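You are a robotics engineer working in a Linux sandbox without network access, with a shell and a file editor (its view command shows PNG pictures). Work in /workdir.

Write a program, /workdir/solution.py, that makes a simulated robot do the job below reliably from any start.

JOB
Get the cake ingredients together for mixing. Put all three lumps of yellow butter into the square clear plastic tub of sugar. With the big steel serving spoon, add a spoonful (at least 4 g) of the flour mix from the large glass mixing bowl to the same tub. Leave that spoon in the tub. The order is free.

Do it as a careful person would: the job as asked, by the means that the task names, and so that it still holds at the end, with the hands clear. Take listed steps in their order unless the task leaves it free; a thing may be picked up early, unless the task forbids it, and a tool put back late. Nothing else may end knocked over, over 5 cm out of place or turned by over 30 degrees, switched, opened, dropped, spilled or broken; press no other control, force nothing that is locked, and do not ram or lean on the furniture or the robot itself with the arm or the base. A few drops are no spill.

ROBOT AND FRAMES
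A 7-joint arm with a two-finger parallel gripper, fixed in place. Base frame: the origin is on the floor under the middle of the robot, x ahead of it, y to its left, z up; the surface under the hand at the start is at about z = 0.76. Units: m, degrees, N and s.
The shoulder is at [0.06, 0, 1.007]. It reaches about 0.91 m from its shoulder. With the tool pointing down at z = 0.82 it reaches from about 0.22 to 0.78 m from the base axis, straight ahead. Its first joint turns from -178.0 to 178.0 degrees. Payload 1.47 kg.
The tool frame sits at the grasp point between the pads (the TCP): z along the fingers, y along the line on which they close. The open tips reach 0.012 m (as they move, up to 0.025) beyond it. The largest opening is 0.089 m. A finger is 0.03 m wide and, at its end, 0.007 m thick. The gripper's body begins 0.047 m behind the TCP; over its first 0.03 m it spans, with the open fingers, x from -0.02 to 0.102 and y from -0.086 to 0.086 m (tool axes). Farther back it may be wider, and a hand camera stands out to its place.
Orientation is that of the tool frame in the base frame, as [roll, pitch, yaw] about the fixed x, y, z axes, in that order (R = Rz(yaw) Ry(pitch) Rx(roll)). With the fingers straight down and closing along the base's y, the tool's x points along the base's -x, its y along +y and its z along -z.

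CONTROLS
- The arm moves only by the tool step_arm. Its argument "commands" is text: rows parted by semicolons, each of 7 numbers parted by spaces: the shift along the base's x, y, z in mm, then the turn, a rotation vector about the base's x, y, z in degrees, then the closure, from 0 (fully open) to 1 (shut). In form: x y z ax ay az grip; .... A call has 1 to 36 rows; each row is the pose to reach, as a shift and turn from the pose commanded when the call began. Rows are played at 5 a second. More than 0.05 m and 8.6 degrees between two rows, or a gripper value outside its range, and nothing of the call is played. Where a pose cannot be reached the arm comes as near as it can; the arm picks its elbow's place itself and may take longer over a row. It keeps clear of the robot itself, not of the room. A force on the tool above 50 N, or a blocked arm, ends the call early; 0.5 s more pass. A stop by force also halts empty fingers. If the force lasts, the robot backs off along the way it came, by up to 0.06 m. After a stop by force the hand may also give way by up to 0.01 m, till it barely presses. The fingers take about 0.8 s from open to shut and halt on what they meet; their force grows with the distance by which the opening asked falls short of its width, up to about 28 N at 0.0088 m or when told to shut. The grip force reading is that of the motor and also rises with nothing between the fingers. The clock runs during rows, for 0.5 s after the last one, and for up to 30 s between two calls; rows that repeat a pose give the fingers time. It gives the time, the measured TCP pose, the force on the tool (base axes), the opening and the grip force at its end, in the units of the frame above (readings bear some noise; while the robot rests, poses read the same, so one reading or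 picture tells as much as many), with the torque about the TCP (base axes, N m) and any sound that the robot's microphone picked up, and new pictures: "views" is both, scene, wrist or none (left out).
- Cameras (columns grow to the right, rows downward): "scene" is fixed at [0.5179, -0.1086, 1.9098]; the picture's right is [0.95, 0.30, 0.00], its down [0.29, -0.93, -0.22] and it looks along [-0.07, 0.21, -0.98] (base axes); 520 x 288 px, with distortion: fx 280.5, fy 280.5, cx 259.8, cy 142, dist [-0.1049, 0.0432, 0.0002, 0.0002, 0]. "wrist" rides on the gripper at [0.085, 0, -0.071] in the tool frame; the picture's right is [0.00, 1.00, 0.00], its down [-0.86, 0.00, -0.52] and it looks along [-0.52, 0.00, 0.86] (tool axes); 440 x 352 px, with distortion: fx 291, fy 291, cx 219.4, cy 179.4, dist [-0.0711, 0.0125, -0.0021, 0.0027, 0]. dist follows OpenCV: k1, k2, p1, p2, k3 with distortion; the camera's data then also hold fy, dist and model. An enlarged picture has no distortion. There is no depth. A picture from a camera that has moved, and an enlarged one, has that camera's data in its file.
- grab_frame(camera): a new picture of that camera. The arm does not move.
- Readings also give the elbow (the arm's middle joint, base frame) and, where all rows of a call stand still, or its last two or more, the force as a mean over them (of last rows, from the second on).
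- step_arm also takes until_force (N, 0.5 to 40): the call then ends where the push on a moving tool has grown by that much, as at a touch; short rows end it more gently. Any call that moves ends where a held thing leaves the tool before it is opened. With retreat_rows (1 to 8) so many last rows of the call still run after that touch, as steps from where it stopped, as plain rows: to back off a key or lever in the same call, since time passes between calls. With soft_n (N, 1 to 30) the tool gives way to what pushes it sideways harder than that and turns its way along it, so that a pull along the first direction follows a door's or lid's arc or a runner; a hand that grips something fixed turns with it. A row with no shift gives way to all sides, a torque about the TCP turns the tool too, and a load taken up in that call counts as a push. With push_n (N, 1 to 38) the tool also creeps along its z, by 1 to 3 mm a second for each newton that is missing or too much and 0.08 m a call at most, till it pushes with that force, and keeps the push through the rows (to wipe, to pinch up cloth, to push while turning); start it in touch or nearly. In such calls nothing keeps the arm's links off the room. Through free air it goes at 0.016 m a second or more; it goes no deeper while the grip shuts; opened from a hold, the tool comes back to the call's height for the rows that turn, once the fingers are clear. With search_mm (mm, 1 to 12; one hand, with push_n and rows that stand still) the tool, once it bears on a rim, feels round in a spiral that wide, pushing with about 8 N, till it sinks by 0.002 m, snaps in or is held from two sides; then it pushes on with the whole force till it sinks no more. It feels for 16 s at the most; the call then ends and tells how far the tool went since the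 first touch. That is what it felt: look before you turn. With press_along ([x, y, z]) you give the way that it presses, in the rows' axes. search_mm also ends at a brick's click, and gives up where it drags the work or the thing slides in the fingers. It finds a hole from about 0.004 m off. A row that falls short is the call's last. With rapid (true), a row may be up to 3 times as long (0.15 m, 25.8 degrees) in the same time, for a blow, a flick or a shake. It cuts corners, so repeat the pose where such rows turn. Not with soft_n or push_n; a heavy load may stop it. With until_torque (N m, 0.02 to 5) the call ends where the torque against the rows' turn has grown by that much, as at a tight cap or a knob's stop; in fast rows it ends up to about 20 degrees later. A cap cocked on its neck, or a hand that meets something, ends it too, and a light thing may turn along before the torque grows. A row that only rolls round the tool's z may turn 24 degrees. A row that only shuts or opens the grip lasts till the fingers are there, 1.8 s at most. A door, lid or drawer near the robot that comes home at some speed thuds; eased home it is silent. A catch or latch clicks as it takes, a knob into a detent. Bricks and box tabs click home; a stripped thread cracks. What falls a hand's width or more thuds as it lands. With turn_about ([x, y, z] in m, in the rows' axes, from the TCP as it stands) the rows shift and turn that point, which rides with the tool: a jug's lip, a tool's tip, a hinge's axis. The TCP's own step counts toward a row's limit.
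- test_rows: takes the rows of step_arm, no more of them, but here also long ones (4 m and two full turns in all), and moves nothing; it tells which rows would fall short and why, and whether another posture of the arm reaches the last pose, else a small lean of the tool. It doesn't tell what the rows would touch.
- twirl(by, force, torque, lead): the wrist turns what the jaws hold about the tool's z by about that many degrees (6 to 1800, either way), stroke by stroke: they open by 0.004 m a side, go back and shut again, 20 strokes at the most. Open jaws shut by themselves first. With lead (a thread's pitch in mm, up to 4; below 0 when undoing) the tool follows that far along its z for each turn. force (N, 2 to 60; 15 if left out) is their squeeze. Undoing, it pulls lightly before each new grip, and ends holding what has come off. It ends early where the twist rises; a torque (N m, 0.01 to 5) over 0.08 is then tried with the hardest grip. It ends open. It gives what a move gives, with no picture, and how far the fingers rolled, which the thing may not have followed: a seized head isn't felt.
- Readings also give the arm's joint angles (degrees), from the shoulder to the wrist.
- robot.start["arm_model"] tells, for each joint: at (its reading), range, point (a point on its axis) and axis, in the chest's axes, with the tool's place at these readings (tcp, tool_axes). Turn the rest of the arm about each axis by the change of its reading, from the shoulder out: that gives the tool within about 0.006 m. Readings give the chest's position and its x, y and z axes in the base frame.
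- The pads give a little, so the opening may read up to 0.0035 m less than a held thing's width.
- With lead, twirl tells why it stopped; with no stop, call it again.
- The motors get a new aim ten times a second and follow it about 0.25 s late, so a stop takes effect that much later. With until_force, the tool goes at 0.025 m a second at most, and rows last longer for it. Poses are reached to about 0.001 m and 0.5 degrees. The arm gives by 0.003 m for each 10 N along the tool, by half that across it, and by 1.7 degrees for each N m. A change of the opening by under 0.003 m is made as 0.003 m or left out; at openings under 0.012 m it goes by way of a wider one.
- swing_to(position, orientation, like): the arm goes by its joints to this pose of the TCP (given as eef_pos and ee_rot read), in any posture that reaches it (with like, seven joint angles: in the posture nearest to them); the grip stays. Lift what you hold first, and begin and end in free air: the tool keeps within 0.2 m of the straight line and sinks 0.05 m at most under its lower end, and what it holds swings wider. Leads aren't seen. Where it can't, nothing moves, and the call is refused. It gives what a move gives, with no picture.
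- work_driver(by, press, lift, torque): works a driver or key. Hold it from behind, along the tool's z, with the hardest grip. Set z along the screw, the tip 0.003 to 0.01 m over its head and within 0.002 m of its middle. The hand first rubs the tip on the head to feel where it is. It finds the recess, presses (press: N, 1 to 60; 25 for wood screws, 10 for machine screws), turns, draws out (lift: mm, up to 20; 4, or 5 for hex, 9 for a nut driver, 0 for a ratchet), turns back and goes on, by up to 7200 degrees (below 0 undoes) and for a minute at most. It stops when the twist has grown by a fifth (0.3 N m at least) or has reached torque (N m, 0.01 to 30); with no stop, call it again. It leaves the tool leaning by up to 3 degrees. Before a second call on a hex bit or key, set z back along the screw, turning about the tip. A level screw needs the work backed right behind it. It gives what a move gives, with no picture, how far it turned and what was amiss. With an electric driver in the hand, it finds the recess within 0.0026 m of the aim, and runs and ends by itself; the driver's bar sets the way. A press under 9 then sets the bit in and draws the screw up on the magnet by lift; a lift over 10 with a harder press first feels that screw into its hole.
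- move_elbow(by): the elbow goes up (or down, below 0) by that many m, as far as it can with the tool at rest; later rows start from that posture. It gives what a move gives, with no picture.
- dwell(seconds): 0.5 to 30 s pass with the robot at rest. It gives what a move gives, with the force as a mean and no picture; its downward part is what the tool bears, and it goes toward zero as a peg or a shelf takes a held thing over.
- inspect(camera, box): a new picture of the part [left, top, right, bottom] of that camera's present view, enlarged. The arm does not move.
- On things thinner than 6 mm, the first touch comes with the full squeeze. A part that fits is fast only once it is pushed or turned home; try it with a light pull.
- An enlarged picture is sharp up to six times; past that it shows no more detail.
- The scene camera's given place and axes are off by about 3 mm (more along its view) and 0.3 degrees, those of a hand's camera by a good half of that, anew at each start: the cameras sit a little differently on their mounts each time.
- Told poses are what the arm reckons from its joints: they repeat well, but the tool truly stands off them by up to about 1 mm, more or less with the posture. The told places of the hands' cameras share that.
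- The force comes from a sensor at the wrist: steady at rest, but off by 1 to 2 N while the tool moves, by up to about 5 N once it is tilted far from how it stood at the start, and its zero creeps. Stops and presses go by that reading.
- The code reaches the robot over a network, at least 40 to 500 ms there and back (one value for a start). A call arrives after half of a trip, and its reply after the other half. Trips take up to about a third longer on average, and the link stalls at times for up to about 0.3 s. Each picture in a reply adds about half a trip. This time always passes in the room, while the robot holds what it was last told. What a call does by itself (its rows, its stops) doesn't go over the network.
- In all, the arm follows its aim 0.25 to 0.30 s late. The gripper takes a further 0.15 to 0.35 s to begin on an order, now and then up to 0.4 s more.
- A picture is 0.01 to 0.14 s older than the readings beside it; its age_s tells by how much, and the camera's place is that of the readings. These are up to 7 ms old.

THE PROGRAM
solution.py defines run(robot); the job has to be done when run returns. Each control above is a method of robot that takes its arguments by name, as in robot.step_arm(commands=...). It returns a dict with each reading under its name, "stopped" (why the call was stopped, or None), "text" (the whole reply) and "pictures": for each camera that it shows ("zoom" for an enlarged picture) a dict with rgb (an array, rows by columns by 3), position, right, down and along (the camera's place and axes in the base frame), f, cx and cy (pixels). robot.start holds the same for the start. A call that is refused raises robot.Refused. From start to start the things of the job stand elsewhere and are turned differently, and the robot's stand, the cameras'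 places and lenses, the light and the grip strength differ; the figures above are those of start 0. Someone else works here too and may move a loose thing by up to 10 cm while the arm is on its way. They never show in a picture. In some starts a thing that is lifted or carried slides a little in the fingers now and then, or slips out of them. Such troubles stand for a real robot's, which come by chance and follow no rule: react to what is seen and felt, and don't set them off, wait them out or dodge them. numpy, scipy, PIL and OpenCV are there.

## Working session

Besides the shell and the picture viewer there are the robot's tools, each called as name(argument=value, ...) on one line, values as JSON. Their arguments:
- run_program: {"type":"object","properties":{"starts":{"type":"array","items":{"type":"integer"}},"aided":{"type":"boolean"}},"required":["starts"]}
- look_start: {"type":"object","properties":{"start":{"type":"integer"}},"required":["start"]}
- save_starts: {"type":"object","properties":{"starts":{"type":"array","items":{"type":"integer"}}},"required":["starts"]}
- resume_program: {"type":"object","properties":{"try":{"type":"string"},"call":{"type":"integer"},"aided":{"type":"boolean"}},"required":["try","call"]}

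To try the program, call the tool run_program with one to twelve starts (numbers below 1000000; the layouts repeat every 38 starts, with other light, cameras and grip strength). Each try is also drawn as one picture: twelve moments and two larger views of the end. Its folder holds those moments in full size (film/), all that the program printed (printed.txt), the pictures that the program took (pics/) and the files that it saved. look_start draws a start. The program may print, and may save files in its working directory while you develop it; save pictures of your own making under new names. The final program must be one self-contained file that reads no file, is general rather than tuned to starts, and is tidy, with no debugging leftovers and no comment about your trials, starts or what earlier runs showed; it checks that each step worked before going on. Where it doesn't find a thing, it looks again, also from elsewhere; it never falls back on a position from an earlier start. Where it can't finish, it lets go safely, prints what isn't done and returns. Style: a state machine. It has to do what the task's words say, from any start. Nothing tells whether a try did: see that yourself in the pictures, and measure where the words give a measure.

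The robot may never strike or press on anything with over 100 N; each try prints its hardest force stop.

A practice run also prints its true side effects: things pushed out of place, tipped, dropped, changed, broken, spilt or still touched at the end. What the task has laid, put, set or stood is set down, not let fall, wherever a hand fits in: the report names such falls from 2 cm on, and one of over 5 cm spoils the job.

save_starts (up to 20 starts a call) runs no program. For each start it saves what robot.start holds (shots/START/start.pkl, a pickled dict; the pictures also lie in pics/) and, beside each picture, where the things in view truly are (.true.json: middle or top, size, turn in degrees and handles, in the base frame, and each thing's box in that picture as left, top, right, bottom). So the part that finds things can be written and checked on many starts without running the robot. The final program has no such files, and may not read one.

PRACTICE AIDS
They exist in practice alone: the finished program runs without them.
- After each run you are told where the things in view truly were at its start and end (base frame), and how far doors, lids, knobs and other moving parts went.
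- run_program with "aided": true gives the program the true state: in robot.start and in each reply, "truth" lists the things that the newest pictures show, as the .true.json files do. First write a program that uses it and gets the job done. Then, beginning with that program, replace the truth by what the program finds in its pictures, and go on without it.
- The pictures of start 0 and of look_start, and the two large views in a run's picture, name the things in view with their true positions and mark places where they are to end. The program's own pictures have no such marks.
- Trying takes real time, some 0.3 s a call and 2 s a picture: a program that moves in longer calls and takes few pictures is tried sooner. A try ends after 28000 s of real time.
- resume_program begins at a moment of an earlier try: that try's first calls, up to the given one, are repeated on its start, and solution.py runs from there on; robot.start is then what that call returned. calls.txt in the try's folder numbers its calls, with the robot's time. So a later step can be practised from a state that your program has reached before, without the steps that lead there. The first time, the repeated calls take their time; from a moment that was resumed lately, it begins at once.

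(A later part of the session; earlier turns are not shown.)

```bash
cd /workdir && ls src devsrc tmp && cat src/a_base.py src/b_arm.py
```

```text
devsrc:
collect.py
shim.py
spoon_only.py

src:
a_base.py
b_arm.py
c_view.py
d_find.py
e_plan.py
f_job.py

tmp:
a.png
b.png
b1.py
c1.py
col.py
col2.py
e1.py
e2.py
ed.py
grips.py
h1.py
h2.py
h3.py
holdset.py
m.png
m1.png
plan_test.py
pre.py
r1.py
show.py
sil.py
sp.py
src_019
t2.py
t3.py
t4.py
t5.py
t6.py
t7.py
t8.py
t_lumps.py
tub.py
vis.py
"""Put three lumps of butter, a spoonful of flour and the serving spoon into the tub of sugar.

The job is a state machine (class Job). Lengths are in m and angles in degrees, in the base frame.
"""

import itertools
from collections import Counter
from dataclasses import dataclass, replace

import cv2
import numpy as np
from scipy import ndimage
from scipy.optimize import least_squares, minimize
from scipy.spatial.transform import Rotation

TABLE = 0.76
UP = np.array([0.0, 0.0, 1.0])
TRAVEL = TABLE + 0.23  # height of the TCP at which a held lump clears the tub and the spoon
REACH = 0.98  # nothing farther from the base axis can be picked up
LUMPS = 3

TUB_RIM = TABLE + 0.142
SUGAR = TABLE + 0.02
BOWL_RIM = TABLE + 0.106
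BOWL_RADIUS = 0.107
FLOUR = TABLE + 0.05
FLOUR_RADIUS = 0.084

OPENING = 0.0888
JAW_ROOM = 0.024  # how much wider than a lump the jaws stand as they go round it
RELEASE_ROOM = 0.011  # how much they open to let go of it
TOUCH, FIRM, CRUSHING = 0.45, 4.8, 11.5  # squeezes on butter, in N
BUTTER_STIFFNESS = 1750.0  # N of squeeze for each m by which the jaws are asked to close
SPOON_GAP = 0.03  # their opening round the spoon's handle
CARRY = TUB_RIM + 0.055  # height at which the spoon's head is carried
LEVEL = 2.0  # tilt at which the spoon carries flour over the table
SETTLE = 14.0  # tilt at which loose flour drops off over the bowl
SPILLING = 34.0  # tilt beyond which too little of it may be left
SAG = 4.0  # by about so much the spoon swivels in the fingers as it is drawn out of the flour
CAMERA_ON_TOOL = np.array([0.085, 0.0, -0.071])
CAMERA_PITCH = 31.0  # the wrist camera looks this far back from the tool's z


class Trouble(Exception):
    """A step did not work; the job looks again and goes on from what it sees."""


# ---------------------------------------------------------------- geometry


def wrap(angle, period=360.0):
    return (angle + period / 2) % period - period / 2


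def toward(heading, rise=0.0):
    """Unit vector(s) with this heading and this angle above the horizontal."""
    heading, rise = np.broadcast_arrays(np.radians(heading), np.radians(rise))
    return np.stack([np.cos(rise) * np.cos(heading), np.cos(rise) * np.sin(heading), np.sin(rise)], -1)


def bearing(vector):
    return float(np.degrees(np.arctan2(vector[1], vector[0])))


def level_gap(a, b):
    return float(np.hypot(a[0] - b[0], a[1] - b[1]))


def at_height(point, z):
    return np.array([point[0], point[1], z])


def normalised(vectors):
    return vectors / np.linalg.norm(vectors, axis=-1, keepdims=True)


def grid(*axes):
    return np.array(list(itertools.product(*axes)), float)


@dataclass
class Pose:
    """A tool pose with level jaws: the camera is on the heading's side, and the fingers lean that way."""

    p: np.ndarray
    heading: float
    lean: float = 0.0

    @property
    def axes(self):
        x, z = toward(self.heading, self.lean), toward(self.heading, self.lean - 90)
        return np.column_stack([x, np.cross(z, x), z])

    def to_base(self, points):
        return self.p + points @ self.axes.T

    def to_tool(self, points):
        return (points - self.p) @ self.axes

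    def shifted(self, shift):
        return replace(self, p=self.p + shift)

    def backed(self, distance):
        return self.shifted(-distance * self.axes[:, 2])

    @classmethod
    def of(cls, position, axes):
        heading = wrap(bearing(axes[:, 1]) + 90)
        return cls(position, heading, float(np.degrees(np.arctan2(axes[:, 2] @ toward(heading), -axes[2, 2]))))

    @classmethod
    def holding(cls, on_tool, place, heading, lean):
        """The pose that brings a point which rides on the tool to this place."""
        return cls(place - cls(np.zeros(3), heading, lean).to_base(on_tool), heading, lean)

    @classmethod
    def viewing(cls, target, distance, heading, lean):
        """The pose from which the wrist camera has the target in the middle of its picture."""
        camera = target - distance * toward(heading, lean - CAMERA_PITCH - 90)
        return cls.holding(CAMERA_ON_TOOL, camera, heading, lean)


def finger_reach(gap):
    """How far the fingertips stand out beyond the TCP."""
    return 0.026 - 0.0135 * (gap / OPENING) ** 3


def finger_points(gap):
    """Points on the fingers and their linkage, in tool axes."""
    half, tip = gap / 2, finger_reach(gap)
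    knuckle = np.array([0.055 + 0.35 * gap, -0.037 - 3.4 * gap**2])
    link = np.vstack([np.linspace([half + 0.016, tip - 0.04], knuckle, 8), np.linspace(knuckle, [0.052, -0.08], 4)])
    side = np.vstack([
        grid((-0.016, 0, 0.016), [half + 0.007], tip - np.linspace(0, 0.037, 5)),
        grid((-0.009, 0.009), [half + 0.013], tip - np.linspace(0.008, 0.04, 4)),
        [(x, y, z) for x in (-0.007, 0.007) for y, z in link],
    ])
    return np.vstack([side, side * [1, -1, 1]])


def hand_points(gap):
    """Points on the whole hand: fingers, body, connector box and camera."""
    return np.vstack([
        finger_points(gap),
        grid((-0.021, 0.021), np.linspace(-0.052, 0.052, 11), [-0.045]),
        grid((-0.027, 0.027), np.linspace(-0.052, 0.052, 5), [-0.075]),
        grid((-0.038, 0.038), (-0.045, 0, 0.045), (-0.12, -0.16)),
        grid((-0.057, -0.035), (-0.022, 0, 0.022), (-0.078, -0.118)),
        grid([0.074], (-0.015, 0, 0.015), [-0.074]),
        grid([0.1], (-0.015, 0, 0.015), [-0.06]),
        grid([0.114], (-0.015, 0, 0.015), [-0.085]),
    ])


# ---------------------------------------------------------------- the things


@dataclass
class Lump:
    """A lump of butter as a rounded block (a superellipsoid) that stands on the table."""

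    centre: np.ndarray
    yaw: float = 0.0
    half: tuple = (0.021, 0.021, 0.024)

    POWER = 2.8

    @property
    def axes(self):
        return np.column_stack([toward(self.yaw), toward(self.yaw + 90), UP])

    def extent(self, directions):
        """How far it reaches from its centre along each direction."""
        dual = self.POWER / (self.POWER - 1)
        return (np.abs(directions @ self.axes * self.half) ** dual).sum(-1) ** (1 / dual)

    def slant(self, direction):
        """Angle between a direction and the line through the two points that flat jaws touch along it."""
        local = direction @ self.axes * self.half
        touch = self.axes @ (self.half * np.sign(local) * np.abs(local) ** (1 / (self.POWER - 1)))
        return float(np.degrees(np.arccos(min(normalised(touch) @ direction, 1.0))))

    def surface(self):
        rays = toward(*grid(range(0, 360, 30), range(-90, 91, 30)).T)
        rays /= ((np.abs(rays) ** self.POWER).sum(-1) ** (1 / self.POWER))[:, None]
        return self.centre + (rays * self.half) @ self.axes.T


@dataclass
class Tub:
    """The tapered tub with rounded corners; its centre is given at the height of the rim."""

    centre: np.ndarray
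    yaw: float

    @staticmethod
    def outline(yaw, half):
        """Points round a square with the rim's rounded corners, from its middle."""
        angles = np.radians(np.arange(2.5, 360, 5))
        power = 4.75
        radii = half / (np.abs(np.cos(angles)) ** power + np.abs(np.sin(angles)) ** power) ** (1 / power)
        return radii[:, None] * toward(yaw + np.degrees(angles))

    def outside_wall(self, points):
        """Level distance from the inner face of the wall, below zero within the tub."""
        local = np.abs((points - self.centre) @ np.column_stack([toward(self.yaw), toward(self.yaw + 90)]))
        half = np.interp(points[..., 2], (SUGAR, TUB_RIM), (0.047, 0.055))
        corner = np.interp(points[..., 2], (SUGAR, TUB_RIM), (0.018, 0.024))
        beyond = local - (half - corner)[..., None]
        return np.linalg.norm(np.maximum(beyond, 0), axis=-1) + np.minimum(beyond.max(-1), 0) - corner

    def clearance(self, points):
        level = np.abs(self.outside_wall(points) - 0.0045) - 0.0045
        above = points[..., 2] - TUB_RIM
        return np.where(above > 0, np.hypot(np.maximum(level, 0), above), np.maximum(level, above))

    def corners(self):
        return [wrap(self.yaw + 45 + 90 * k) for k in range(4)]

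    def corner_near(self, heading):
        return heading + wrap(self.yaw + 45 - heading, 90)

    def spot(self, heading, distance, z):
        return at_height(self.centre + distance * toward(heading), z)


@dataclass
class Spoon:
    """The serving spoon; heading and tilt are those of the way from its head to the end of its handle."""

    centre: np.ndarray
    heading: float
    tilt: float

    TIP, HEAD, NECK, END = -0.1225, -0.087, -0.045, 0.1215
    STATIONS = (-0.1225, -0.087, -0.045, -0.02, 0.0, 0.02, 0.04, 0.06, 0.08, 0.1, 0.113, 0.1215)
    HALF_WIDTH = (0.006, 0.02, 0.0028, 0.0028, 0.0033, 0.004, 0.005, 0.0062, 0.0075, 0.0082, 0.0078, 0.003)
    ARCH = (0.001, -0.001, 0.003, 0.0058, 0.0065, 0.0058, 0.0035, 0.0005, -0.0022, -0.004, -0.0042, -0.0042)

    @property
    def axes(self):
        along, up = toward(self.heading, self.tilt), toward(self.heading, self.tilt + 90)
        return np.column_stack([along, np.cross(up, along), up])

    @classmethod
    def resting(cls, middle, radius, floor, heading, offset, station):
        """In a vessel: its tip is at the height of the floor, and this station is on the rim round the middle,
        with the handle so far to the left of it."""
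        rim = middle + 0.003 * UP + offset * toward(heading + 90) + np.sqrt(radius**2 - offset**2) * toward(heading)
        length, _, arch = cls.local(station) - cls.local(cls.TIP)
        tilt = np.degrees(np.arcsin(min((rim[2] - floor) / length, 1.0)) - np.arctan2(arch, length))
        return cls(rim - cls(np.zeros(3), heading, tilt).point(station), heading, tilt)

    @classmethod
    def half_width(cls, station):
        return np.interp(station, cls.STATIONS, cls.HALF_WIDTH)

    @classmethod
    def local(cls, station, across=0.0):
        station, across = np.broadcast_arrays(station, across)
        return np.stack([station, across, np.interp(station, cls.STATIONS, cls.ARCH)], -1)

    def point(self, station, across=0.0):
        return self.centre + self.local(station, across) @ self.axes.T


@dataclass
class SpoonHold:
    """How the spoon sits in the fingers: by how much it is steeper than the tool leans.

    The handle tapers, so it is held by the front edges of the pads, and there it swivels when it slides.
    """

    pitch: float

    STATION = 0.03
    PIVOT = np.array([0.02, 0.0, 0.004])

    def spoon(self, pose):
        spoon = Spoon(np.zeros(3), pose.heading, pose.lean + self.pitch)
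        return replace(spoon, centre=pose.to_base(self.PIVOT) - spoon.point(self.STATION))

    def pose(self, station, place, heading, tilt):
        """The tool pose that brings a station of the spoon to this place, with this heading and tilt."""
        pose = Pose(np.zeros(3), heading, tilt - self.pitch)
        return pose.shifted(place - self.spoon(pose).point(station))

    def outline(self):
        """Points on the spoon, in tool axes."""
        pose, stations = Pose(np.zeros(3), 0.0), np.arange(Spoon.TIP, Spoon.END, 0.005)
        points = self.spoon(pose).point(stations, np.outer([-1, 0, 1], Spoon.half_width(stations)))
        return pose.to_tool(points.reshape(-1, 3))


def bowl_clearance(bowl, points):
    level = np.linalg.norm((points - bowl)[..., :2], axis=-1) - BOWL_RADIUS
    return np.hypot(np.maximum(level, 0), np.maximum(points[..., 2] - BOWL_RIM, 0))


# ---------------------------------------------------------------- the arm


class Kinematics:
    """The arm's model, used to tell which poses are in comfortable reach."""

    STRETCHED = 34.0  # least angle of the elbow that leaves some reach in hand

    def __init__(self, start):
        model, chest = start["arm_model"], np.array(start["chest axes"])
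        self.points = np.array(start["chest position"]) + np.array(model["point"]) @ chest
        self.axes = normalised(np.array(model["axis"]) @ chest)
        self.at = np.array(model["at"])
        self.tcp = np.array(start["eef_pos"])
        self.tool = Rotation.from_euler("xyz", start["ee_rot"], degrees=True).as_matrix()
        self.low, self.high = (np.array(model["range"]) + [12, -12]).T
        self.low[3] = self.STRETCHED
        self.shoulder = self.points[0]

    def azimuth(self, point):
        return bearing(point - self.shoulder)

    def forward(self, angles):
        """The TCP, the tool's axes, and the point and the axis of each joint."""
        turn, shift, points, axes = np.eye(3), np.zeros(3), [], []
        steps = Rotation.from_rotvec(self.axes * np.radians(angles - self.at)[:, None]).as_matrix()
        for point, axis, step in zip(self.points, self.axes, steps):
            points.append(turn @ point + shift)
            axes.append(turn @ axis)
            shift, turn = shift + turn @ (point - step @ point), turn @ step
        return turn @ self.tcp + shift, turn @ self.tool, np.array(points), np.array(axes)

    def solve(self, pose):
        """Joint angles for the pose with the elbow up, or None."""
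        azimuth, goal = self.azimuth(pose.p), pose.axes
        angles = np.clip([azimuth, 25, 0, 90, 0, 60, wrap(azimuth - pose.heading)], self.low, self.high)
        for _ in range(40):
            tcp, tool, points, axes = self.forward(angles)
            error = np.r_[pose.p - tcp, 0.2 * Rotation.from_matrix(goal @ tool.T).as_rotvec()]
            if np.linalg.norm(error) < 0.001:
                return angles
            jacobian = np.hstack([np.cross(axes, tcp - points), 0.2 * axes]).T
            free = np.array([1, 1, 0.1, 1, 1, 1, 1.0])
            step = free * (jacobian.T @ np.linalg.solve(jacobian * free @ jacobian.T + 2e-4 * np.eye(6), error))
            step = np.degrees(step)
            angles = np.clip(angles + step * min(1.0, 25 / np.abs(step).max()), self.low, self.high)
        return None

    def reaches(self, *poses):
        return all(self.solve(pose) is not None for pose in poses)

    def raised(self, pose, z):
        """The pose at this height or above, drawn in toward the shoulder as far as the reach demands."""
        high = replace(pose, p=at_height(pose.p, max(z, pose.p[2])))
        for inward in np.arange(0, 0.2, 0.015):
            drawn = high.shifted(-inward * toward(self.azimuth(pose.p)))
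            if self.reaches(drawn):
                return drawn
        return high

    def hidden(self, angles, eye, targets):
        """Which of the targets the arm hides from an eye."""
        tcp, tool, points, _ = self.forward(angles)
        chain = [points[0] - 0.27 * UP, points[0], points[2], points[3], points[5], points[6], tcp - 0.06 * tool[:, 2]]
        radii = (0.075, 0.09, 0.075, 0.085, 0.06, 0.052)
        balls = np.vstack([np.linspace(a, b, 10) for a, b in zip(chain, chain[1:])]) - eye
        rays = normalised(targets - eye)
        off_ray = (balls**2).sum(-1) - (rays @ balls.T) ** 2
        return (off_ray < np.repeat(radii, 10) ** 2).any(-1)


def closure(gap):
    return min(max(1 - gap / OPENING, 0.0), 1.0)


class Arm:
    """Moves the tool along smooth paths and keeps the newest readings."""

    ROW_TIME = 0.2
    MOST_ROWS = 36
    LEAST_STEP = 0.0032  # of the jaws

    def __init__(self, robot):
        self.robot = robot
        self.model = Kinematics(robot.start)
        self.asked = OPENING
        self.reading = robot.start
        self.aim = self.measured()

    def measured(self):
        turn = Rotation.from_euler("xyz", self.reading["ee_rot"], degrees=True)
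        return np.array(self.reading["eef_pos"], float), turn.as_matrix()

    @property
    def pose(self):
        return Pose.of(*self.aim)

    @property
    def angles(self):
        return np.array(self.reading["joint angles"])

    @property
    def gap(self):
        return self.reading["finger_gap"]

    @property
    def squeeze(self):
        return self.reading["grasp_force"]

    def look(self, camera):
        return View(self.robot.grab_frame(camera=camera)["pictures"][camera])

    def enlarge(self, camera, view, target, radius):
        """An enlarged picture of what lies within the radius of the target, or None if it is out of view."""
        half = radius * view.f / np.linalg.norm(target - view.eye)
        middle = view.project(target)
        if not view.contains(middle):
            return None
        box = np.clip([middle - half, middle + half], 0, view.size).round().astype(int).ravel().tolist()
        return View(self.robot.inspect(camera=camera, box=box)["pictures"]["zoom"])

    def play(self, rows, **options):
        """Run rows of (position, axes); returns whether the last one was reached."""
        position, axes = self.aim
        text = "; ".join(
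            " ".join(f"{value:.3f}" for value in (
                *(1000 * (p - position)), *Rotation.from_matrix(r @ axes.T).as_rotvec(degrees=True), closure(self.asked)))
            for p, r in rows)
        self.reading = self.robot.step_arm(commands=text, **options)
        position, axes = self.measured()
        miss = np.linalg.norm(position - rows[-1][0])
        twist = np.degrees(Rotation.from_matrix(axes @ rows[-1][1].T).magnitude())
        arrived = not self.reading["stopped"] and miss < 0.004 and twist < 2
        self.aim = rows[-1] if arrived else (position, axes)
        if "left the tool" in (self.reading["stopped"] or ""):
            raise Trouble("the held thing slipped out of the fingers")
        return arrived

    def rows_along(self, poses, speed, turn_rate):
        """Rows that follow straight legs between the poses, starting and ending gently."""
        knots = np.array([[*pose.p, pose.heading, pose.lean] for pose in [self.pose, *poses]])
        knots[:, 3] = np.unwrap(knots[:, 3], period=360)
        legs = np.diff(knots, axis=0)
        spans = np.maximum(np.linalg.norm(legs[:, :3], axis=1) / speed, np.hypot(legs[:, 3], legs[:, 4]) / turn_rate)
        clock = np.r_[0, np.cumsum(spans + 1e-6)]
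        count = int(np.ceil(clock[-1] / self.ROW_TIME)) + 2
        pace = np.minimum(np.minimum(np.arange(1, count + 1), np.arange(count, 0, -1)), 3)
        times = clock[-1] * np.cumsum(pace) / pace.sum()
        values = np.column_stack([np.interp(times, clock, column) for column in knots.T])
        return [(row[:3], Pose(row[:3], *row[3:]).axes) for row in values]

    def move(self, *poses, speed=0.2, turn_rate=38.0):
        rows = self.rows_along(poses, speed, turn_rate)
        rows.append(rows[-1])
        for first in range(0, len(rows), self.MOST_ROWS):
            if not self.play(rows[first:first + self.MOST_ROWS]):
                raise Trouble(f"the arm did not reach its pose ({self.reading['stopped'] or 'it fell short'})")

    def feel(self, pose, force):
        """Move slowly to the pose; returns False if a touch ended the move first."""
        return self.play(self.rows_along([pose], 0.04, 20.0)[:self.MOST_ROWS], until_force=force)

    def travel(self, pose, height=TRAVEL, **pace):
        """Go up, round the shoulder to above the pose, and down to it; the wrist turns the way that it has room."""
        polar = []
        for end, turned in ((self.pose, -self.angles[6]), (pose, 0.0)):
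            end = self.model.raised(end, height)
            azimuth = self.model.azimuth(end.p)
            polar.append([azimuth, level_gap(end.p, self.model.shoulder), end.p[2],
                          turned + wrap(end.heading - azimuth - turned), end.lean])
        arc = [Pose(at_height(self.model.shoulder + radius * toward(azimuth), z), azimuth + turn, lean)
               for azimuth, radius, z, turn, lean in np.linspace(*polar, 9)]
        self.move(*arc, pose, **pace)

    def rise(self, height):
        """Go straight up by this much, or by as much of it as is in reach."""
        for pose in (self.pose.shifted(share * height * UP) for share in (1, 0.6, 0.3)):
            if self.model.reaches(pose):
                return self.move(pose, speed=0.08)

    def raise_elbow(self):
        """In free air, swing the elbow back up if it has drifted to one side; the tool ends where it was."""
        angles = self.model.solve(self.pose)
        if abs(self.angles[2]) > 20 and angles is not None:
            turn = Rotation.from_matrix(self.aim[1]).as_euler("xyz", degrees=True)
            self.reading = self.robot.swing_to(position=self.aim[0].tolist(), orientation=turn.tolist(), like=angles.tolist())
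            self.aim = self.measured()

    def rest(self, seconds):
        self.reading = self.robot.dwell(seconds=seconds)

    def ask_gap(self, gap):
        """Have the jaws go to this opening along with the next move."""
        self.asked = float(np.clip(gap, 0, OPENING))

    def set_gap(self, *gaps):
        """Take the jaws to these openings, one after the other, with the arm at rest."""
        self.ask_gap(gaps[-1])
        self.reading = self.robot.step_arm(commands="; ".join(f"0 0 0 0 0 0 {closure(gap):.4f}" for gap in gaps))
        if self.reading["stopped"]:
            self.aim = self.measured()

    def close_gently(self, width):
        """Close on a soft thing that is no wider than this, until the jaws hold it firmly without crushing it.

        The jaws are steady at a light touch and in a firm hold, but hunt in between. So they feel for the touch
        in fine steps, each by way of a wider opening, and go on from there in one stride.
        """
        self.set_gap(width)
        for _ in range(90):
            if self.asked < 0.022:
                break
            if self.squeeze < TOUCH:
                self.set_gap(self.asked + self.LEAST_STEP, self.asked - 0.0005)
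            elif self.squeeze < FIRM:
                self.set_gap(self.asked - max((8.0 - self.squeeze) / BUTTER_STIFFNESS, self.LEAST_STEP))
            elif self.squeeze > CRUSHING:
                self.set_gap(self.asked + self.LEAST_STEP)
            else:
                return
        raise Trouble("the fingers found nothing to hold")
```

```bash
cd /workdir && cat src/e_plan.py
```

```text
# ---------------------------------------------------------------- planning


def cheapest(options, feasible, what):
    """The first feasible option in the order of cost; options are (cost, option) pairs."""
    for _, option in sorted(options, key=lambda pair: pair[0]):
        if feasible(option):
            return option
    raise Trouble(f"no way was found to {what}")


def plan_overlook(model, target, distance):
    """A pose high above the table from which the wrist camera sees the target."""
    azimuth = model.azimuth(target)
    poses = [Pose.viewing(target, distance, azimuth, lean) for lean in (20, 5, 35, 50, 65)]
    return cheapest(enumerate(model.raised(pose, TRAVEL + 0.02) for pose in poses), model.reaches, "look there")


def plan_lump_grip(model, lump, views, tub, bowl):
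    """The grip across a narrow side of the lump that keeps the hand farthest from everything else."""
    masks = [(view, clutter(view, lump)) for view in views]
    lifts = np.outer(np.arange(0, 0.15, 0.02), UP)
    options = []
    for side, lean in grid(range(0, 360, 15), (-30, -15, 0, 15, 25, 35, 45, 55)):
        heading, skew = lump.yaw + side, wrap(side, 90)
        turn = abs(wrap(heading - model.azimuth(lump.centre)))
        width = 2 * lump.extent(toward(heading + 90))
        pose = Pose(lump.centre, heading, lean).backed(0.014)
        points = np.vstack([hand_points(width + JAW_ROOM), finger_points(width)])
        too_low = max(TABLE + 0.006 - pose.to_base(points)[:, 2].min(), 0)
        if turn > 150 or width > 0.064 or too_low > 0.009:
            continue
        pose = pose.shifted(too_low * UP)
        hand = pose.to_base(points)
        swept = (hand + lifts[:, None]).reshape(-1, 3)
        room = min(tub.clearance(swept).min(), 1.0 if bowl is None else bowl_clearance(bowl, swept).min())
        covered = np.array([view.sample(mask, swept, 1.0) for view, mask in masks])
        exposed = np.interp(swept[:, 2] - TABLE, (0.06, 0.14, 0.23, 0.26), (1, 0.5, 0.2, 0))
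        hidden = covered.min(0) * exposed
        cost = (2 * hidden.max() + 30 * hidden.mean() + 5 * (covered * exposed).mean() + 10 * ramp(room, 0.016, 0)
                + 60 * max(width - 0.042, 0) + abs(skew) / 25 + (lump.slant(toward(heading + 90)) / 10) ** 2
                + 100 * too_low + abs(lean - 10) / 60 + (turn / 130) ** 2)
        if room > 0.003:
            options.append((cost, (pose, width)))
    return cheapest(options, lambda option: model.reaches(option[0], option[0].shifted(0.08 * UP)), "grip the lump")


def lowest_clear(tub, points, margin):
    """How far points above the tub can go straight down before they come within the margin of its wall."""
    drops = np.arange(0, 0.25, 0.002)
    clear = tub.clearance(points - drops[:, None, None] * UP).min(-1) >= margin
    return drops[np.argmin(clear) - 1] if not clear.all() else drops[-1]


def plan_release(model, tub, held, gap, butter, spoon_heading):
    """The pose that brings the held lump (points in tool axes) lowest over a free part of the tub's floor,
    away from the corner that the spoon's tip will need."""
    hand = hand_points(gap + RELEASE_ROOM)
    options = []
    for heading, (lean, distance) in itertools.product(tub.corners(), grid((-20, -10, 0, 10, 20), np.arange(-0.03, 0.031, 0.01))):
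        turn = abs(wrap(heading - model.azimuth(tub.centre)))
        if turn > 140:
            continue
        high = Pose.holding(held.mean(0), tub.spot(heading, distance, TRAVEL), heading, lean)
        lump = high.to_base(held)
        drop = min(lowest_clear(tub, high.to_base(hand), 0.004), lowest_clear(tub, lump, 0.004))
        fall = lump[:, 2].min() - drop - SUGAR
        crowd = np.sum(np.linalg.norm((butter - lump.mean(0))[:, :2], axis=1) < 0.028)
        in_the_way = max(distance * np.cos(np.radians(heading - spoon_heading + 180)), 0)
        cost = 100 * fall + 0.02 * crowd - 30 * abs(distance) + 80 * in_the_way + (turn / 200) ** 2
        if fall < 0.065:
            options.append((cost, high.shifted(-drop * UP)))
    return cheapest(options, lambda pose: model.reaches(pose, pose.shifted(0.1 * UP)), "lower the lump into the tub")


def within_reach(model, hold, station, place, heading, tilt):
    """The pose that brings a station of the spoon to a place, tilted no more beyond this than the reach demands."""
    poses = (hold.pose(station, place, heading, tilt + more) for more in range(0, 31, 3))
    return cheapest(enumerate(poses), model.reaches, "reach there with the spoon")


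def plan_spoon_grip(model, spoon):
    """The hold and its pose. A tool that leans less than the spoon has the head in its camera's view."""
    def feasible(option):
        hold, pose = option
        return model.reaches(pose, pose.backed(0.06), hold.pose(Spoon.HEAD, dug_out(spoon), spoon.heading, SETTLE - SAG - 5))

    holds = [SpoonHold(pitch) for pitch in range(8, -9, -2)]
    poses = [hold.pose(hold.STATION, spoon.point(hold.STATION), spoon.heading, spoon.tilt) for hold in holds]
    return cheapest(enumerate(zip(holds, poses)), feasible, "grip the spoon")


def dug_out(spoon):
    """Where the head of a spoon that is stuck in the flour comes out of it."""
    return at_height(spoon.point(Spoon.HEAD) - 0.025 * toward(spoon.heading), BOWL_RIM)


def plan_dig(model, hold, pose):
    """Poses that draw the buried head up and out of the flour until the spoon is nearly level."""
    spoon = hold.spoon(pose)
    places, tilts = np.linspace(spoon.point(Spoon.HEAD), dug_out(spoon), 4), np.linspace(spoon.tilt, SETTLE - SAG - 5, 4)
    return [within_reach(model, hold, Spoon.HEAD, place, spoon.heading, tilt) for place, tilt in zip(places[1:], tilts[1:])]


def plan_plunge(model, hold, bowl, heading):
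    """Poses that take the held spoon from above the bowl down along its own length, deep into the flour."""
    tip, tilt = at_height(bowl - 0.045 * toward(heading), TABLE + 0.014), 42.0
    return [within_reach(model, hold, Spoon.TIP, tip + back * toward(heading, tilt), heading, tilt) for back in (0.075, 0)]


def over_bowl(model, bowl):
    return at_height(bowl - 0.045 * toward(model.azimuth(bowl)), CARRY)


def plan_turn(model, hold, pose, bowl, heading):
    """Poses that raise the spoon's head over the bowl and turn the spoon about it to this heading."""
    azimuth = model.azimuth(bowl)
    first, last = (azimuth + wrap(one - azimuth) for one in (pose.heading, heading))
    return [within_reach(model, hold, Spoon.HEAD, over_bowl(model, bowl), one, SETTLE)
            for one in np.linspace(first, last, int(abs(last - first) / 20) + 2)]


def plan_carry(model, hold, start, tub, heading):
    """Poses that take the spoon's head from a place straight to above the tub, as level as they can."""
    places = np.linspace(start, tub.spot(heading, -0.022, CARRY), 4)
    return [within_reach(model, hold, Spoon.HEAD, place, heading, LEVEL) for place in places]


def plan_pour(model, hold, tub, heading):
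    """From flat to steep within the tub: the head sinks below the rim as it tilts."""
    steps = ((-0.042, 0.0, 12), (-0.04, -0.02, 24), (-0.038, -0.04, 40), (-0.035, -0.05, 60))
    return [within_reach(model, hold, Spoon.TIP, tub.spot(heading, distance, TUB_RIM + height), heading, tilt)
            for distance, height, tilt in steps]


def plan_heading(model, hold, bowl, tub, butter):
    """The corner of the tub over which the handle is to point: the spoon gets there level, and its tip finds room."""
    start, options = over_bowl(model, tub.centre if bowl is None else bowl), []
    for heading in tub.corners():
        turns = [wrap(heading - model.azimuth(place)) for place in (start, tub.centre)]
        if max(np.abs(turns)) > 150:
            continue
        try:
            tilt = max(hold.spoon(pose).tilt for pose in plan_carry(model, hold, start, tub, heading))
            plan_pour(model, hold, tub, heading)
        except Trouble:
            continue
        crowd = np.sum(np.linalg.norm((butter - tub.spot(heading, -0.04, 0))[:, :2], axis=1) < 0.022)
        options.append((tilt / 5 + crowd / 25 + abs(abs(turns[0]) - 70) / 90, heading))
    return cheapest(options, np.isfinite, "bring the spoon to the tub")


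def plan_spoon_rest(model, tub, hold, heading):
    """The pose, as near as the hand allows to how the spoon will lie, that brings its tip down to the sugar."""
    hand, outline = hand_points(SPOON_GAP), hold.outline()
    options = []
    for distance, tilt in grid(np.arange(-0.052, -0.029, 0.004), range(40, 63, 2)):
        high = hold.pose(Spoon.TIP, tub.spot(heading, distance, TUB_RIM), heading, tilt)
        drop = min(lowest_clear(tub, high.to_base(hand), 0.004), lowest_clear(tub, high.to_base(outline), 0.0),
                   TUB_RIM - SUGAR + 0.005)
        low = high.shifted(-drop * UP)
        options.append((hold.spoon(low).centre[2] - drop, low))
    return cheapest(options, model.reaches, "stand the spoon in the tub")


def plan_spoon_lean(tub, hold, pose):
    """From a pose with the spoon's tip down, the one that leans it as far toward the rim as the hand allows."""
    hand, outline, spoon = hand_points(SPOON_GAP), hold.outline(), hold.spoon(pose)
    for tilt in np.arange(spoon.tilt, 30, -1.0):
        lower = hold.pose(Spoon.TIP, spoon.point(Spoon.TIP), spoon.heading, tilt)
        upper = lower.to_base(outline[outline[:, 0] > -0.03])
        if tub.clearance(lower.to_base(hand)).min() < 0.003 or tub.clearance(upper).min() < 0.003:
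            break
        pose = lower
    return pose
```

```bash
cd /workdir && cat src/f_job.py
```

```text
# ---------------------------------------------------------------- the job


class Job:
    """The state machine. Each state is a method that does one step, checks it and returns the next state."""

    MOST_TROUBLES = 16
    MOST_REFILLS = 3

    def __init__(self, robot):
        self.robot = robot
        self.arm = Arm(robot)
        self.model = self.arm.model
        self.scene = View(robot.start["pictures"]["scene"])
        self.work = self.model.azimuth(self.scene.at_level(self.scene.size / 2, TABLE))
        self.tub = self.bowl = self.spoon = self.lump = self.target = self.grip = None
        self.held = None  # points on the lump in the fingers, in tool axes
        self.hold = None  # how the spoon sits in the fingers
        self.butter = np.zeros((0, 3))
        self.false_lumps = []
        self.troubles = self.refills = self.lumps_in = self.lumps_lost = 0
        self.flour_in = self.spoon_in = False

    def run(self):
        state = self.survey
        while state:
            try:
                state = state()
            except (Trouble, self.robot.Refused) as trouble:
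                print(f"{state.__name__}: {trouble}")
                self.troubles += 1
                if self.troubles < self.MOST_TROUBLES:
                    state = self.recover
                else:
                    state = self.give_up if self.troubles == self.MOST_TROUBLES else None
        self.report()

    def report(self):
        undone = [f"{LUMPS - self.lumps_in} of the lumps of butter"] * (self.lumps_in < LUMPS)
        undone += ["a spoonful of flour"] * (not self.flour_in) + ["the spoon"] * (not self.spoon_in)
        if undone:
            print(f"Not done. Not known to be in the tub: {', '.join(undone)}.")
        else:
            print("Done: the butter, a spoonful of flour and the spoon are in the tub.")

    # -------- looking round

    @property
    def wants_lump(self):
        return self.held is None and self.hold is None and self.lumps_in + self.lumps_lost < LUMPS

    def park(self, side):
        """Take the hand so far round from the work, out of the scene camera's way."""
        azimuth = float(np.clip(self.work + side * (1 if self.work > -30 else -1), -130, 110))
        place = at_height(self.model.shoulder + 0.42 * toward(azimuth), TABLE + 0.34)
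        self.arm.travel(Pose(place, azimuth, 10), TRAVEL + 0.04)
        self.arm.raise_elbow()

    def take_stock(self, camera):
        """Note where a new picture shows the tub, the bowl and the next lump; returns the next state, if it is clear."""
        view = self.arm.look(camera)
        if camera == "scene":
            self.scene = view
        lumps, tubs, bowls = likely_places(
            view, lambda place: camera == "scene" and self.model.hidden(self.arm.angles, view.eye, place))

        def closer(places, radius):
            views = (self.arm.enlarge(camera, view, place, radius) if camera == "scene" else view for place in places)
            return ((place, near) for place, near in zip(places, views) if near is not None)

        for place, near in closer(([self.tub.centre] if self.tub else []) + tubs[:5], 0.15):
            if tub := find_tub(near, place, 0.11):
                self.tub, self.butter = tub, butter_in(near, tub)
                break
        for place, near in closer(bowls[:5] if self.bowl is None else [], 0.18):
            bowl, score = find_bowl(near, place, 0.06)
            if score + find_spoon(near, bowl)[1] > 0.9:
                self.bowl = bowl
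                break
        lumps = [place for place in lumps if (self.tub is None or self.tub.outside_wall(place) > 0.015)
                 and all(level_gap(place, other) > 0.03 for other in self.false_lumps)]
        for place, near in closer(lumps[:5] if self.wants_lump and self.target is None else [], 0.07):
            if any(level_gap(one.centre, place) < 0.03 for one in find_lumps(near)):
                self.target = place
                break
        return self.next_step()

    def next_step(self):
        if self.tub is None:
            return None
        if self.held is not None:
            return self.carry_lump
        if self.wants_lump:
            return None if self.target is None else self.size_up_lump
        return None if self.bowl is None else self.size_up_spoon

    def survey(self):
        """With the arm aside, look over the table with the scene camera."""
        self.target = None
        self.park(-80)
        return self.take_stock("scene") or self.search

    def search(self):
        """Look again with the arm on the other side, then with the wrist camera from all over the table."""
        self.park(80)
        if state := self.take_stock("scene"):
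            return state
        for radius, turns in ((0.72, (60, 30, 0, -30, -60)), (0.42, (-50, 0, 50))):
            for turn in turns:
                place = at_height(self.model.shoulder + radius * toward(self.work + turn), TABLE)
                self.arm.travel(plan_overlook(self.model, place, 0.45), TRAVEL + 0.08)
                if state := self.take_stock("wrist"):
                    return state
        if self.tub and self.wants_lump:
            print("search: no more butter is to be seen on the table")
            self.lumps_lost = LUMPS - self.lumps_in
            return self.survey
        print(f"search: the {'bowl with the spoon' if self.tub else 'tub'} is not to be seen")
        return self.give_up

    # -------- the butter

    def size_up_lump(self):
        """Look at the lump from above and choose the grip."""
        self.arm.ask_gap(OPENING)
        self.arm.travel(plan_overlook(self.model, self.target, 0.32))
        self.arm.raise_elbow()
        view = self.arm.look("wrist")
        self.tub = find_tub(view, self.tub.centre, 0.02) or self.tub
        near = [one for one in find_lumps(view)
                if level_gap(one.centre, self.target) < 0.13 and self.tub.outside_wall(one.centre) > 0.01]
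        if not near:
            self.false_lumps.append(self.target)
            raise Trouble("no lump lies where one was expected")
        self.lump = min(near, key=lambda one: level_gap(one.centre, self.target)).lump()
        self.target = self.lump.centre
        self.grip = plan_lump_grip(self.model, self.lump, [self.scene, view], self.tub, self.bowl)
        return self.grip_lump

    def grip_lump(self):
        """Lower the open jaws round the lump, see that it is between them, and close them gently."""
        pose, width = self.grip
        self.arm.ask_gap(width + JAW_ROOM)
        self.arm.travel(pose.shifted(0.055 * UP))
        if not self.arm.feel(pose, 3.0):
            raise Trouble("the fingers met something on their way round the lump")
        if not shows_butter(self.arm.look("wrist"), self.lump):
            raise Trouble("the lump is not between the fingers")
        self.arm.close_gently(width + 0.005)
        self.held = pose.to_tool(self.lump.surface())
        self.arm.move(pose.shifted(0.008 * UP), speed=0.03)
        return self.carry_lump

    def keep_lump(self):
        """Make sure that the lump is still in the fingers, and take up any slack."""
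        if self.arm.squeeze < 0.8:
            raise Trouble("the lump has left the fingers")
        if self.arm.squeeze < 0.75 * FIRM:
            self.arm.set_gap(self.arm.asked - Arm.LEAST_STEP)

    def release_pose(self):
        heading = plan_heading(self.model, SpoonHold(10.0), self.bowl, self.tub, self.butter)
        return plan_release(self.model, self.tub, self.held, self.arm.gap, self.butter, heading)

    def carry_lump(self):
        """Bring the lump over the tub and find the tub from close by."""
        self.keep_lump()
        release = self.release_pose()
        self.arm.travel(replace(release, p=at_height(release.p, TRAVEL)))
        self.keep_lump()
        self.tub = find_tub(self.arm.look("wrist"), self.tub.centre, 0.12)
        return self.release_lump if self.tub else self.survey

    def release_lump(self):
        """Lower the lump into the tub as far as the hand fits, let go, and see that it lies there."""
        release = self.release_pose()
        self.arm.travel(replace(release, p=at_height(release.p, TUB_RIM + 0.05)), TUB_RIM + 0.06)
        self.arm.feel(release, 2.5)
        if self.arm.pose.to_base(self.held)[:, 2].min() > TUB_RIM - 0.012:
            raise Trouble("the lump met something before it was in the tub")
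        self.arm.set_gap(self.arm.gap + RELEASE_ROOM)
        self.held = None
        self.arm.move(replace(release, p=at_height(self.arm.pose.p, TRAVEL)), speed=0.08)
        if not len(butter_in(self.arm.look("wrist"), self.tub)):
            raise Trouble("no butter shows in the tub")
        self.lumps_in += 1
        return self.survey

    # -------- the flour and the spoon

    def size_up_spoon(self):
        """Look down on the bowl and find the spoon in it."""
        self.arm.ask_gap(OPENING)
        for distance, inward in ((0.3, -0.02), (0.36, 0.04)):
            self.arm.travel(plan_overlook(self.model, self.bowl - inward * toward(self.model.azimuth(self.bowl)), distance))
            self.arm.raise_elbow()
            view = self.arm.look("wrist")
            bowl, rim_score = find_bowl(view, self.bowl, 0.12)
            self.spoon, score = find_spoon(view, bowl)
            if rim_score > 0.25 and score > 0.42:
                self.bowl = bowl
                return self.grip_spoon
        self.bowl = None
        raise Trouble("the spoon is not to be seen in the bowl")

    def grip_spoon(self):
        """Take the handle by its edges, near the spoon's middle."""
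        hold, pose = plan_spoon_grip(self.model, self.spoon)
        self.arm.ask_gap(SPOON_GAP)
        self.arm.travel(pose.backed(0.05))
        if not self.arm.feel(pose, 3.0):
            raise Trouble("the fingers met something on their way round the handle")
        self.arm.set_gap(0.0)
        self.hold = hold
        self.keep_spoon()
        return self.scoop

    def keep_spoon(self):
        if not 0.004 < self.arm.gap < 0.018:
            raise Trouble("the handle is not in the fingers")

    def shows_flour(self, view):
        """Whether a wrist picture shows flour on the spoon; if so, note how the spoon sits in the fingers now."""
        self.keep_spoon()
        hold = find_load(view, Pose.of(*self.arm.measured()))
        self.hold = hold or self.hold
        return hold is not None

    def well_filled(self):
        return self.shows_flour(self.arm.look("wrist")) and self.hold.spoon(self.arm.pose).tilt < SPILLING

    def scoop(self):
        """Draw the buried head up through the flour, so that it comes out heaped."""
        self.arm.move(*plan_dig(self.model, self.hold, self.arm.pose), speed=0.025, turn_rate=12)
        self.hold.pitch += SAG
        return self.level_spoon if self.well_filled() else self.refill

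    def level_spoon(self):
        """Over the bowl, let loose flour drop off, turn the spoon the way that it will pour, and level it."""
        pitch = self.hold.pitch
        heading = plan_heading(self.model, self.hold, self.bowl, self.tub, self.butter)
        level = plan_carry(self.model, self.hold, over_bowl(self.model, self.bowl), self.tub, heading)[0]
        self.arm.move(*plan_turn(self.model, self.hold, self.arm.pose, self.bowl, heading), level, speed=0.08, turn_rate=30)
        if not self.well_filled():
            return self.refill
        return self.level_spoon if self.hold.pitch > pitch + 4 else self.carry_spoon

    def carry_spoon(self):
        """Carry the spoon straight to the tub, and look at both from there."""
        spoon = self.hold.spoon(self.arm.pose)
        self.arm.move(*plan_carry(self.model, self.hold, spoon.point(Spoon.HEAD), self.tub, spoon.heading), speed=0.13)
        view = self.arm.look("wrist")
        if not self.shows_flour(view):
            raise Trouble("the flour is no longer on the spoon")
        tub = find_tub(view, self.tub.centre, 0.12)
        if tub is None:
            raise Trouble("the tub is not under the spoon")
        self.tub = tub
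        return self.pour

    def pour(self):
        """Tip the flour off within the tub."""
        spoon = self.hold.spoon(self.arm.pose)
        heading = self.tub.corner_near(spoon.heading)
        above = plan_carry(self.model, self.hold, spoon.point(Spoon.HEAD), self.tub, heading)[-1]
        self.arm.move(above, *plan_pour(self.model, self.hold, self.tub, heading), speed=0.04, turn_rate=18)
        self.arm.rest(1.0)
        self.keep_spoon()
        self.flour_in = find_load(self.arm.look("wrist"), self.arm.pose) is None
        return self.leave_spoon

    def plunge(self):
        """Push the spoon back into the flour, from the side where it stood."""
        above, deep = plan_plunge(self.model, self.hold, self.bowl, self.spoon.heading)
        turn = plan_turn(self.model, self.hold, self.arm.pose, self.bowl, self.spoon.heading)
        self.arm.move(*turn, above, speed=0.08, turn_rate=30)
        self.arm.feel(deep, 6.0)
        self.keep_spoon()

    def refill(self):
        """Take a new spoonful."""
        self.refills += 1
        if self.refills > self.MOST_REFILLS:
            print("refill: no flour shows on the spoon")
            return self.give_up
        self.plunge()
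        self.hold.pitch -= SAG
        return self.scoop

    def leave_spoon(self):
        """Stand the spoon's tip on what is in the tub, lean the handle toward the rim and let go."""
        rest = plan_spoon_rest(self.model, self.tub, self.hold, self.arm.pose.heading)
        self.arm.move(rest.shifted(0.065 * UP), speed=0.04, turn_rate=18)
        self.arm.feel(rest, 1.5)
        self.arm.feel(plan_spoon_lean(self.tub, self.hold, self.arm.pose), 1.5)
        self.arm.set_gap(SPOON_GAP)
        self.spoon, self.hold = self.hold.spoon(self.arm.pose), None
        pose = self.arm.pose
        self.arm.move(pose.backed(0.03).shifted(0.03 * UP), pose.backed(0.06).shifted(0.1 * UP), speed=0.06)
        return self.check

    def check(self):
        """With the hand clear, see that the spoon has stayed in the tub."""
        self.arm.ask_gap(OPENING)
        self.arm.travel(plan_overlook(self.model, self.tub.centre, 0.3), TRAVEL + 0.08)
        view = self.arm.look("wrist")
        self.arm.enlarge("wrist", view, self.tub.spot(0, 0, SUGAR + 0.04), 0.08)
        self.spoon_in = True
        return None

    # -------- when a step has failed

    def recover(self):
        """Go on from what the fingers hold now."""
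        self.arm.rest(1.0)
        if self.hold is not None and self.arm.gap > 0.004:
            if self.flour_in:
                return self.leave_spoon
            if self.hold.spoon(self.arm.pose).point(Spoon.TIP)[2] < TUB_RIM + 0.01:
                self.arm.rise(0.07)
            self.arm.move(*plan_turn(self.model, self.hold, self.arm.pose, self.bowl, self.arm.pose.heading), speed=0.1)
            self.take_stock("scene")
            return self.level_spoon
        if self.held is not None and self.arm.squeeze > 0.8:
            return self.carry_lump
        if self.held is not None and self.tub and self.tub.outside_wall(self.arm.pose.p) < -0.01:
            self.lumps_lost += 1
        self.held = self.hold = None
        self.arm.set_gap(max(self.arm.gap + RELEASE_ROOM, SPOON_GAP))
        if self.arm.pose.p[2] < TRAVEL:
            self.arm.rise(0.07)
        return self.survey

    def give_up(self):
        """Put back whatever is held, and take the hand clear."""
        if self.held is not None:
            self.arm.travel(self.grip[0].shifted(0.055 * UP))
            self.arm.feel(self.grip[0], 2.5)
        elif self.hold is not None:
            self.plunge()
        self.arm.set_gap(max(self.arm.gap + RELEASE_ROOM, SPOON_GAP))
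        self.held = self.hold = None
        self.arm.rise(0.07)
        self.park(-80)
        return None


def run(robot):
    Job(robot).run()
```

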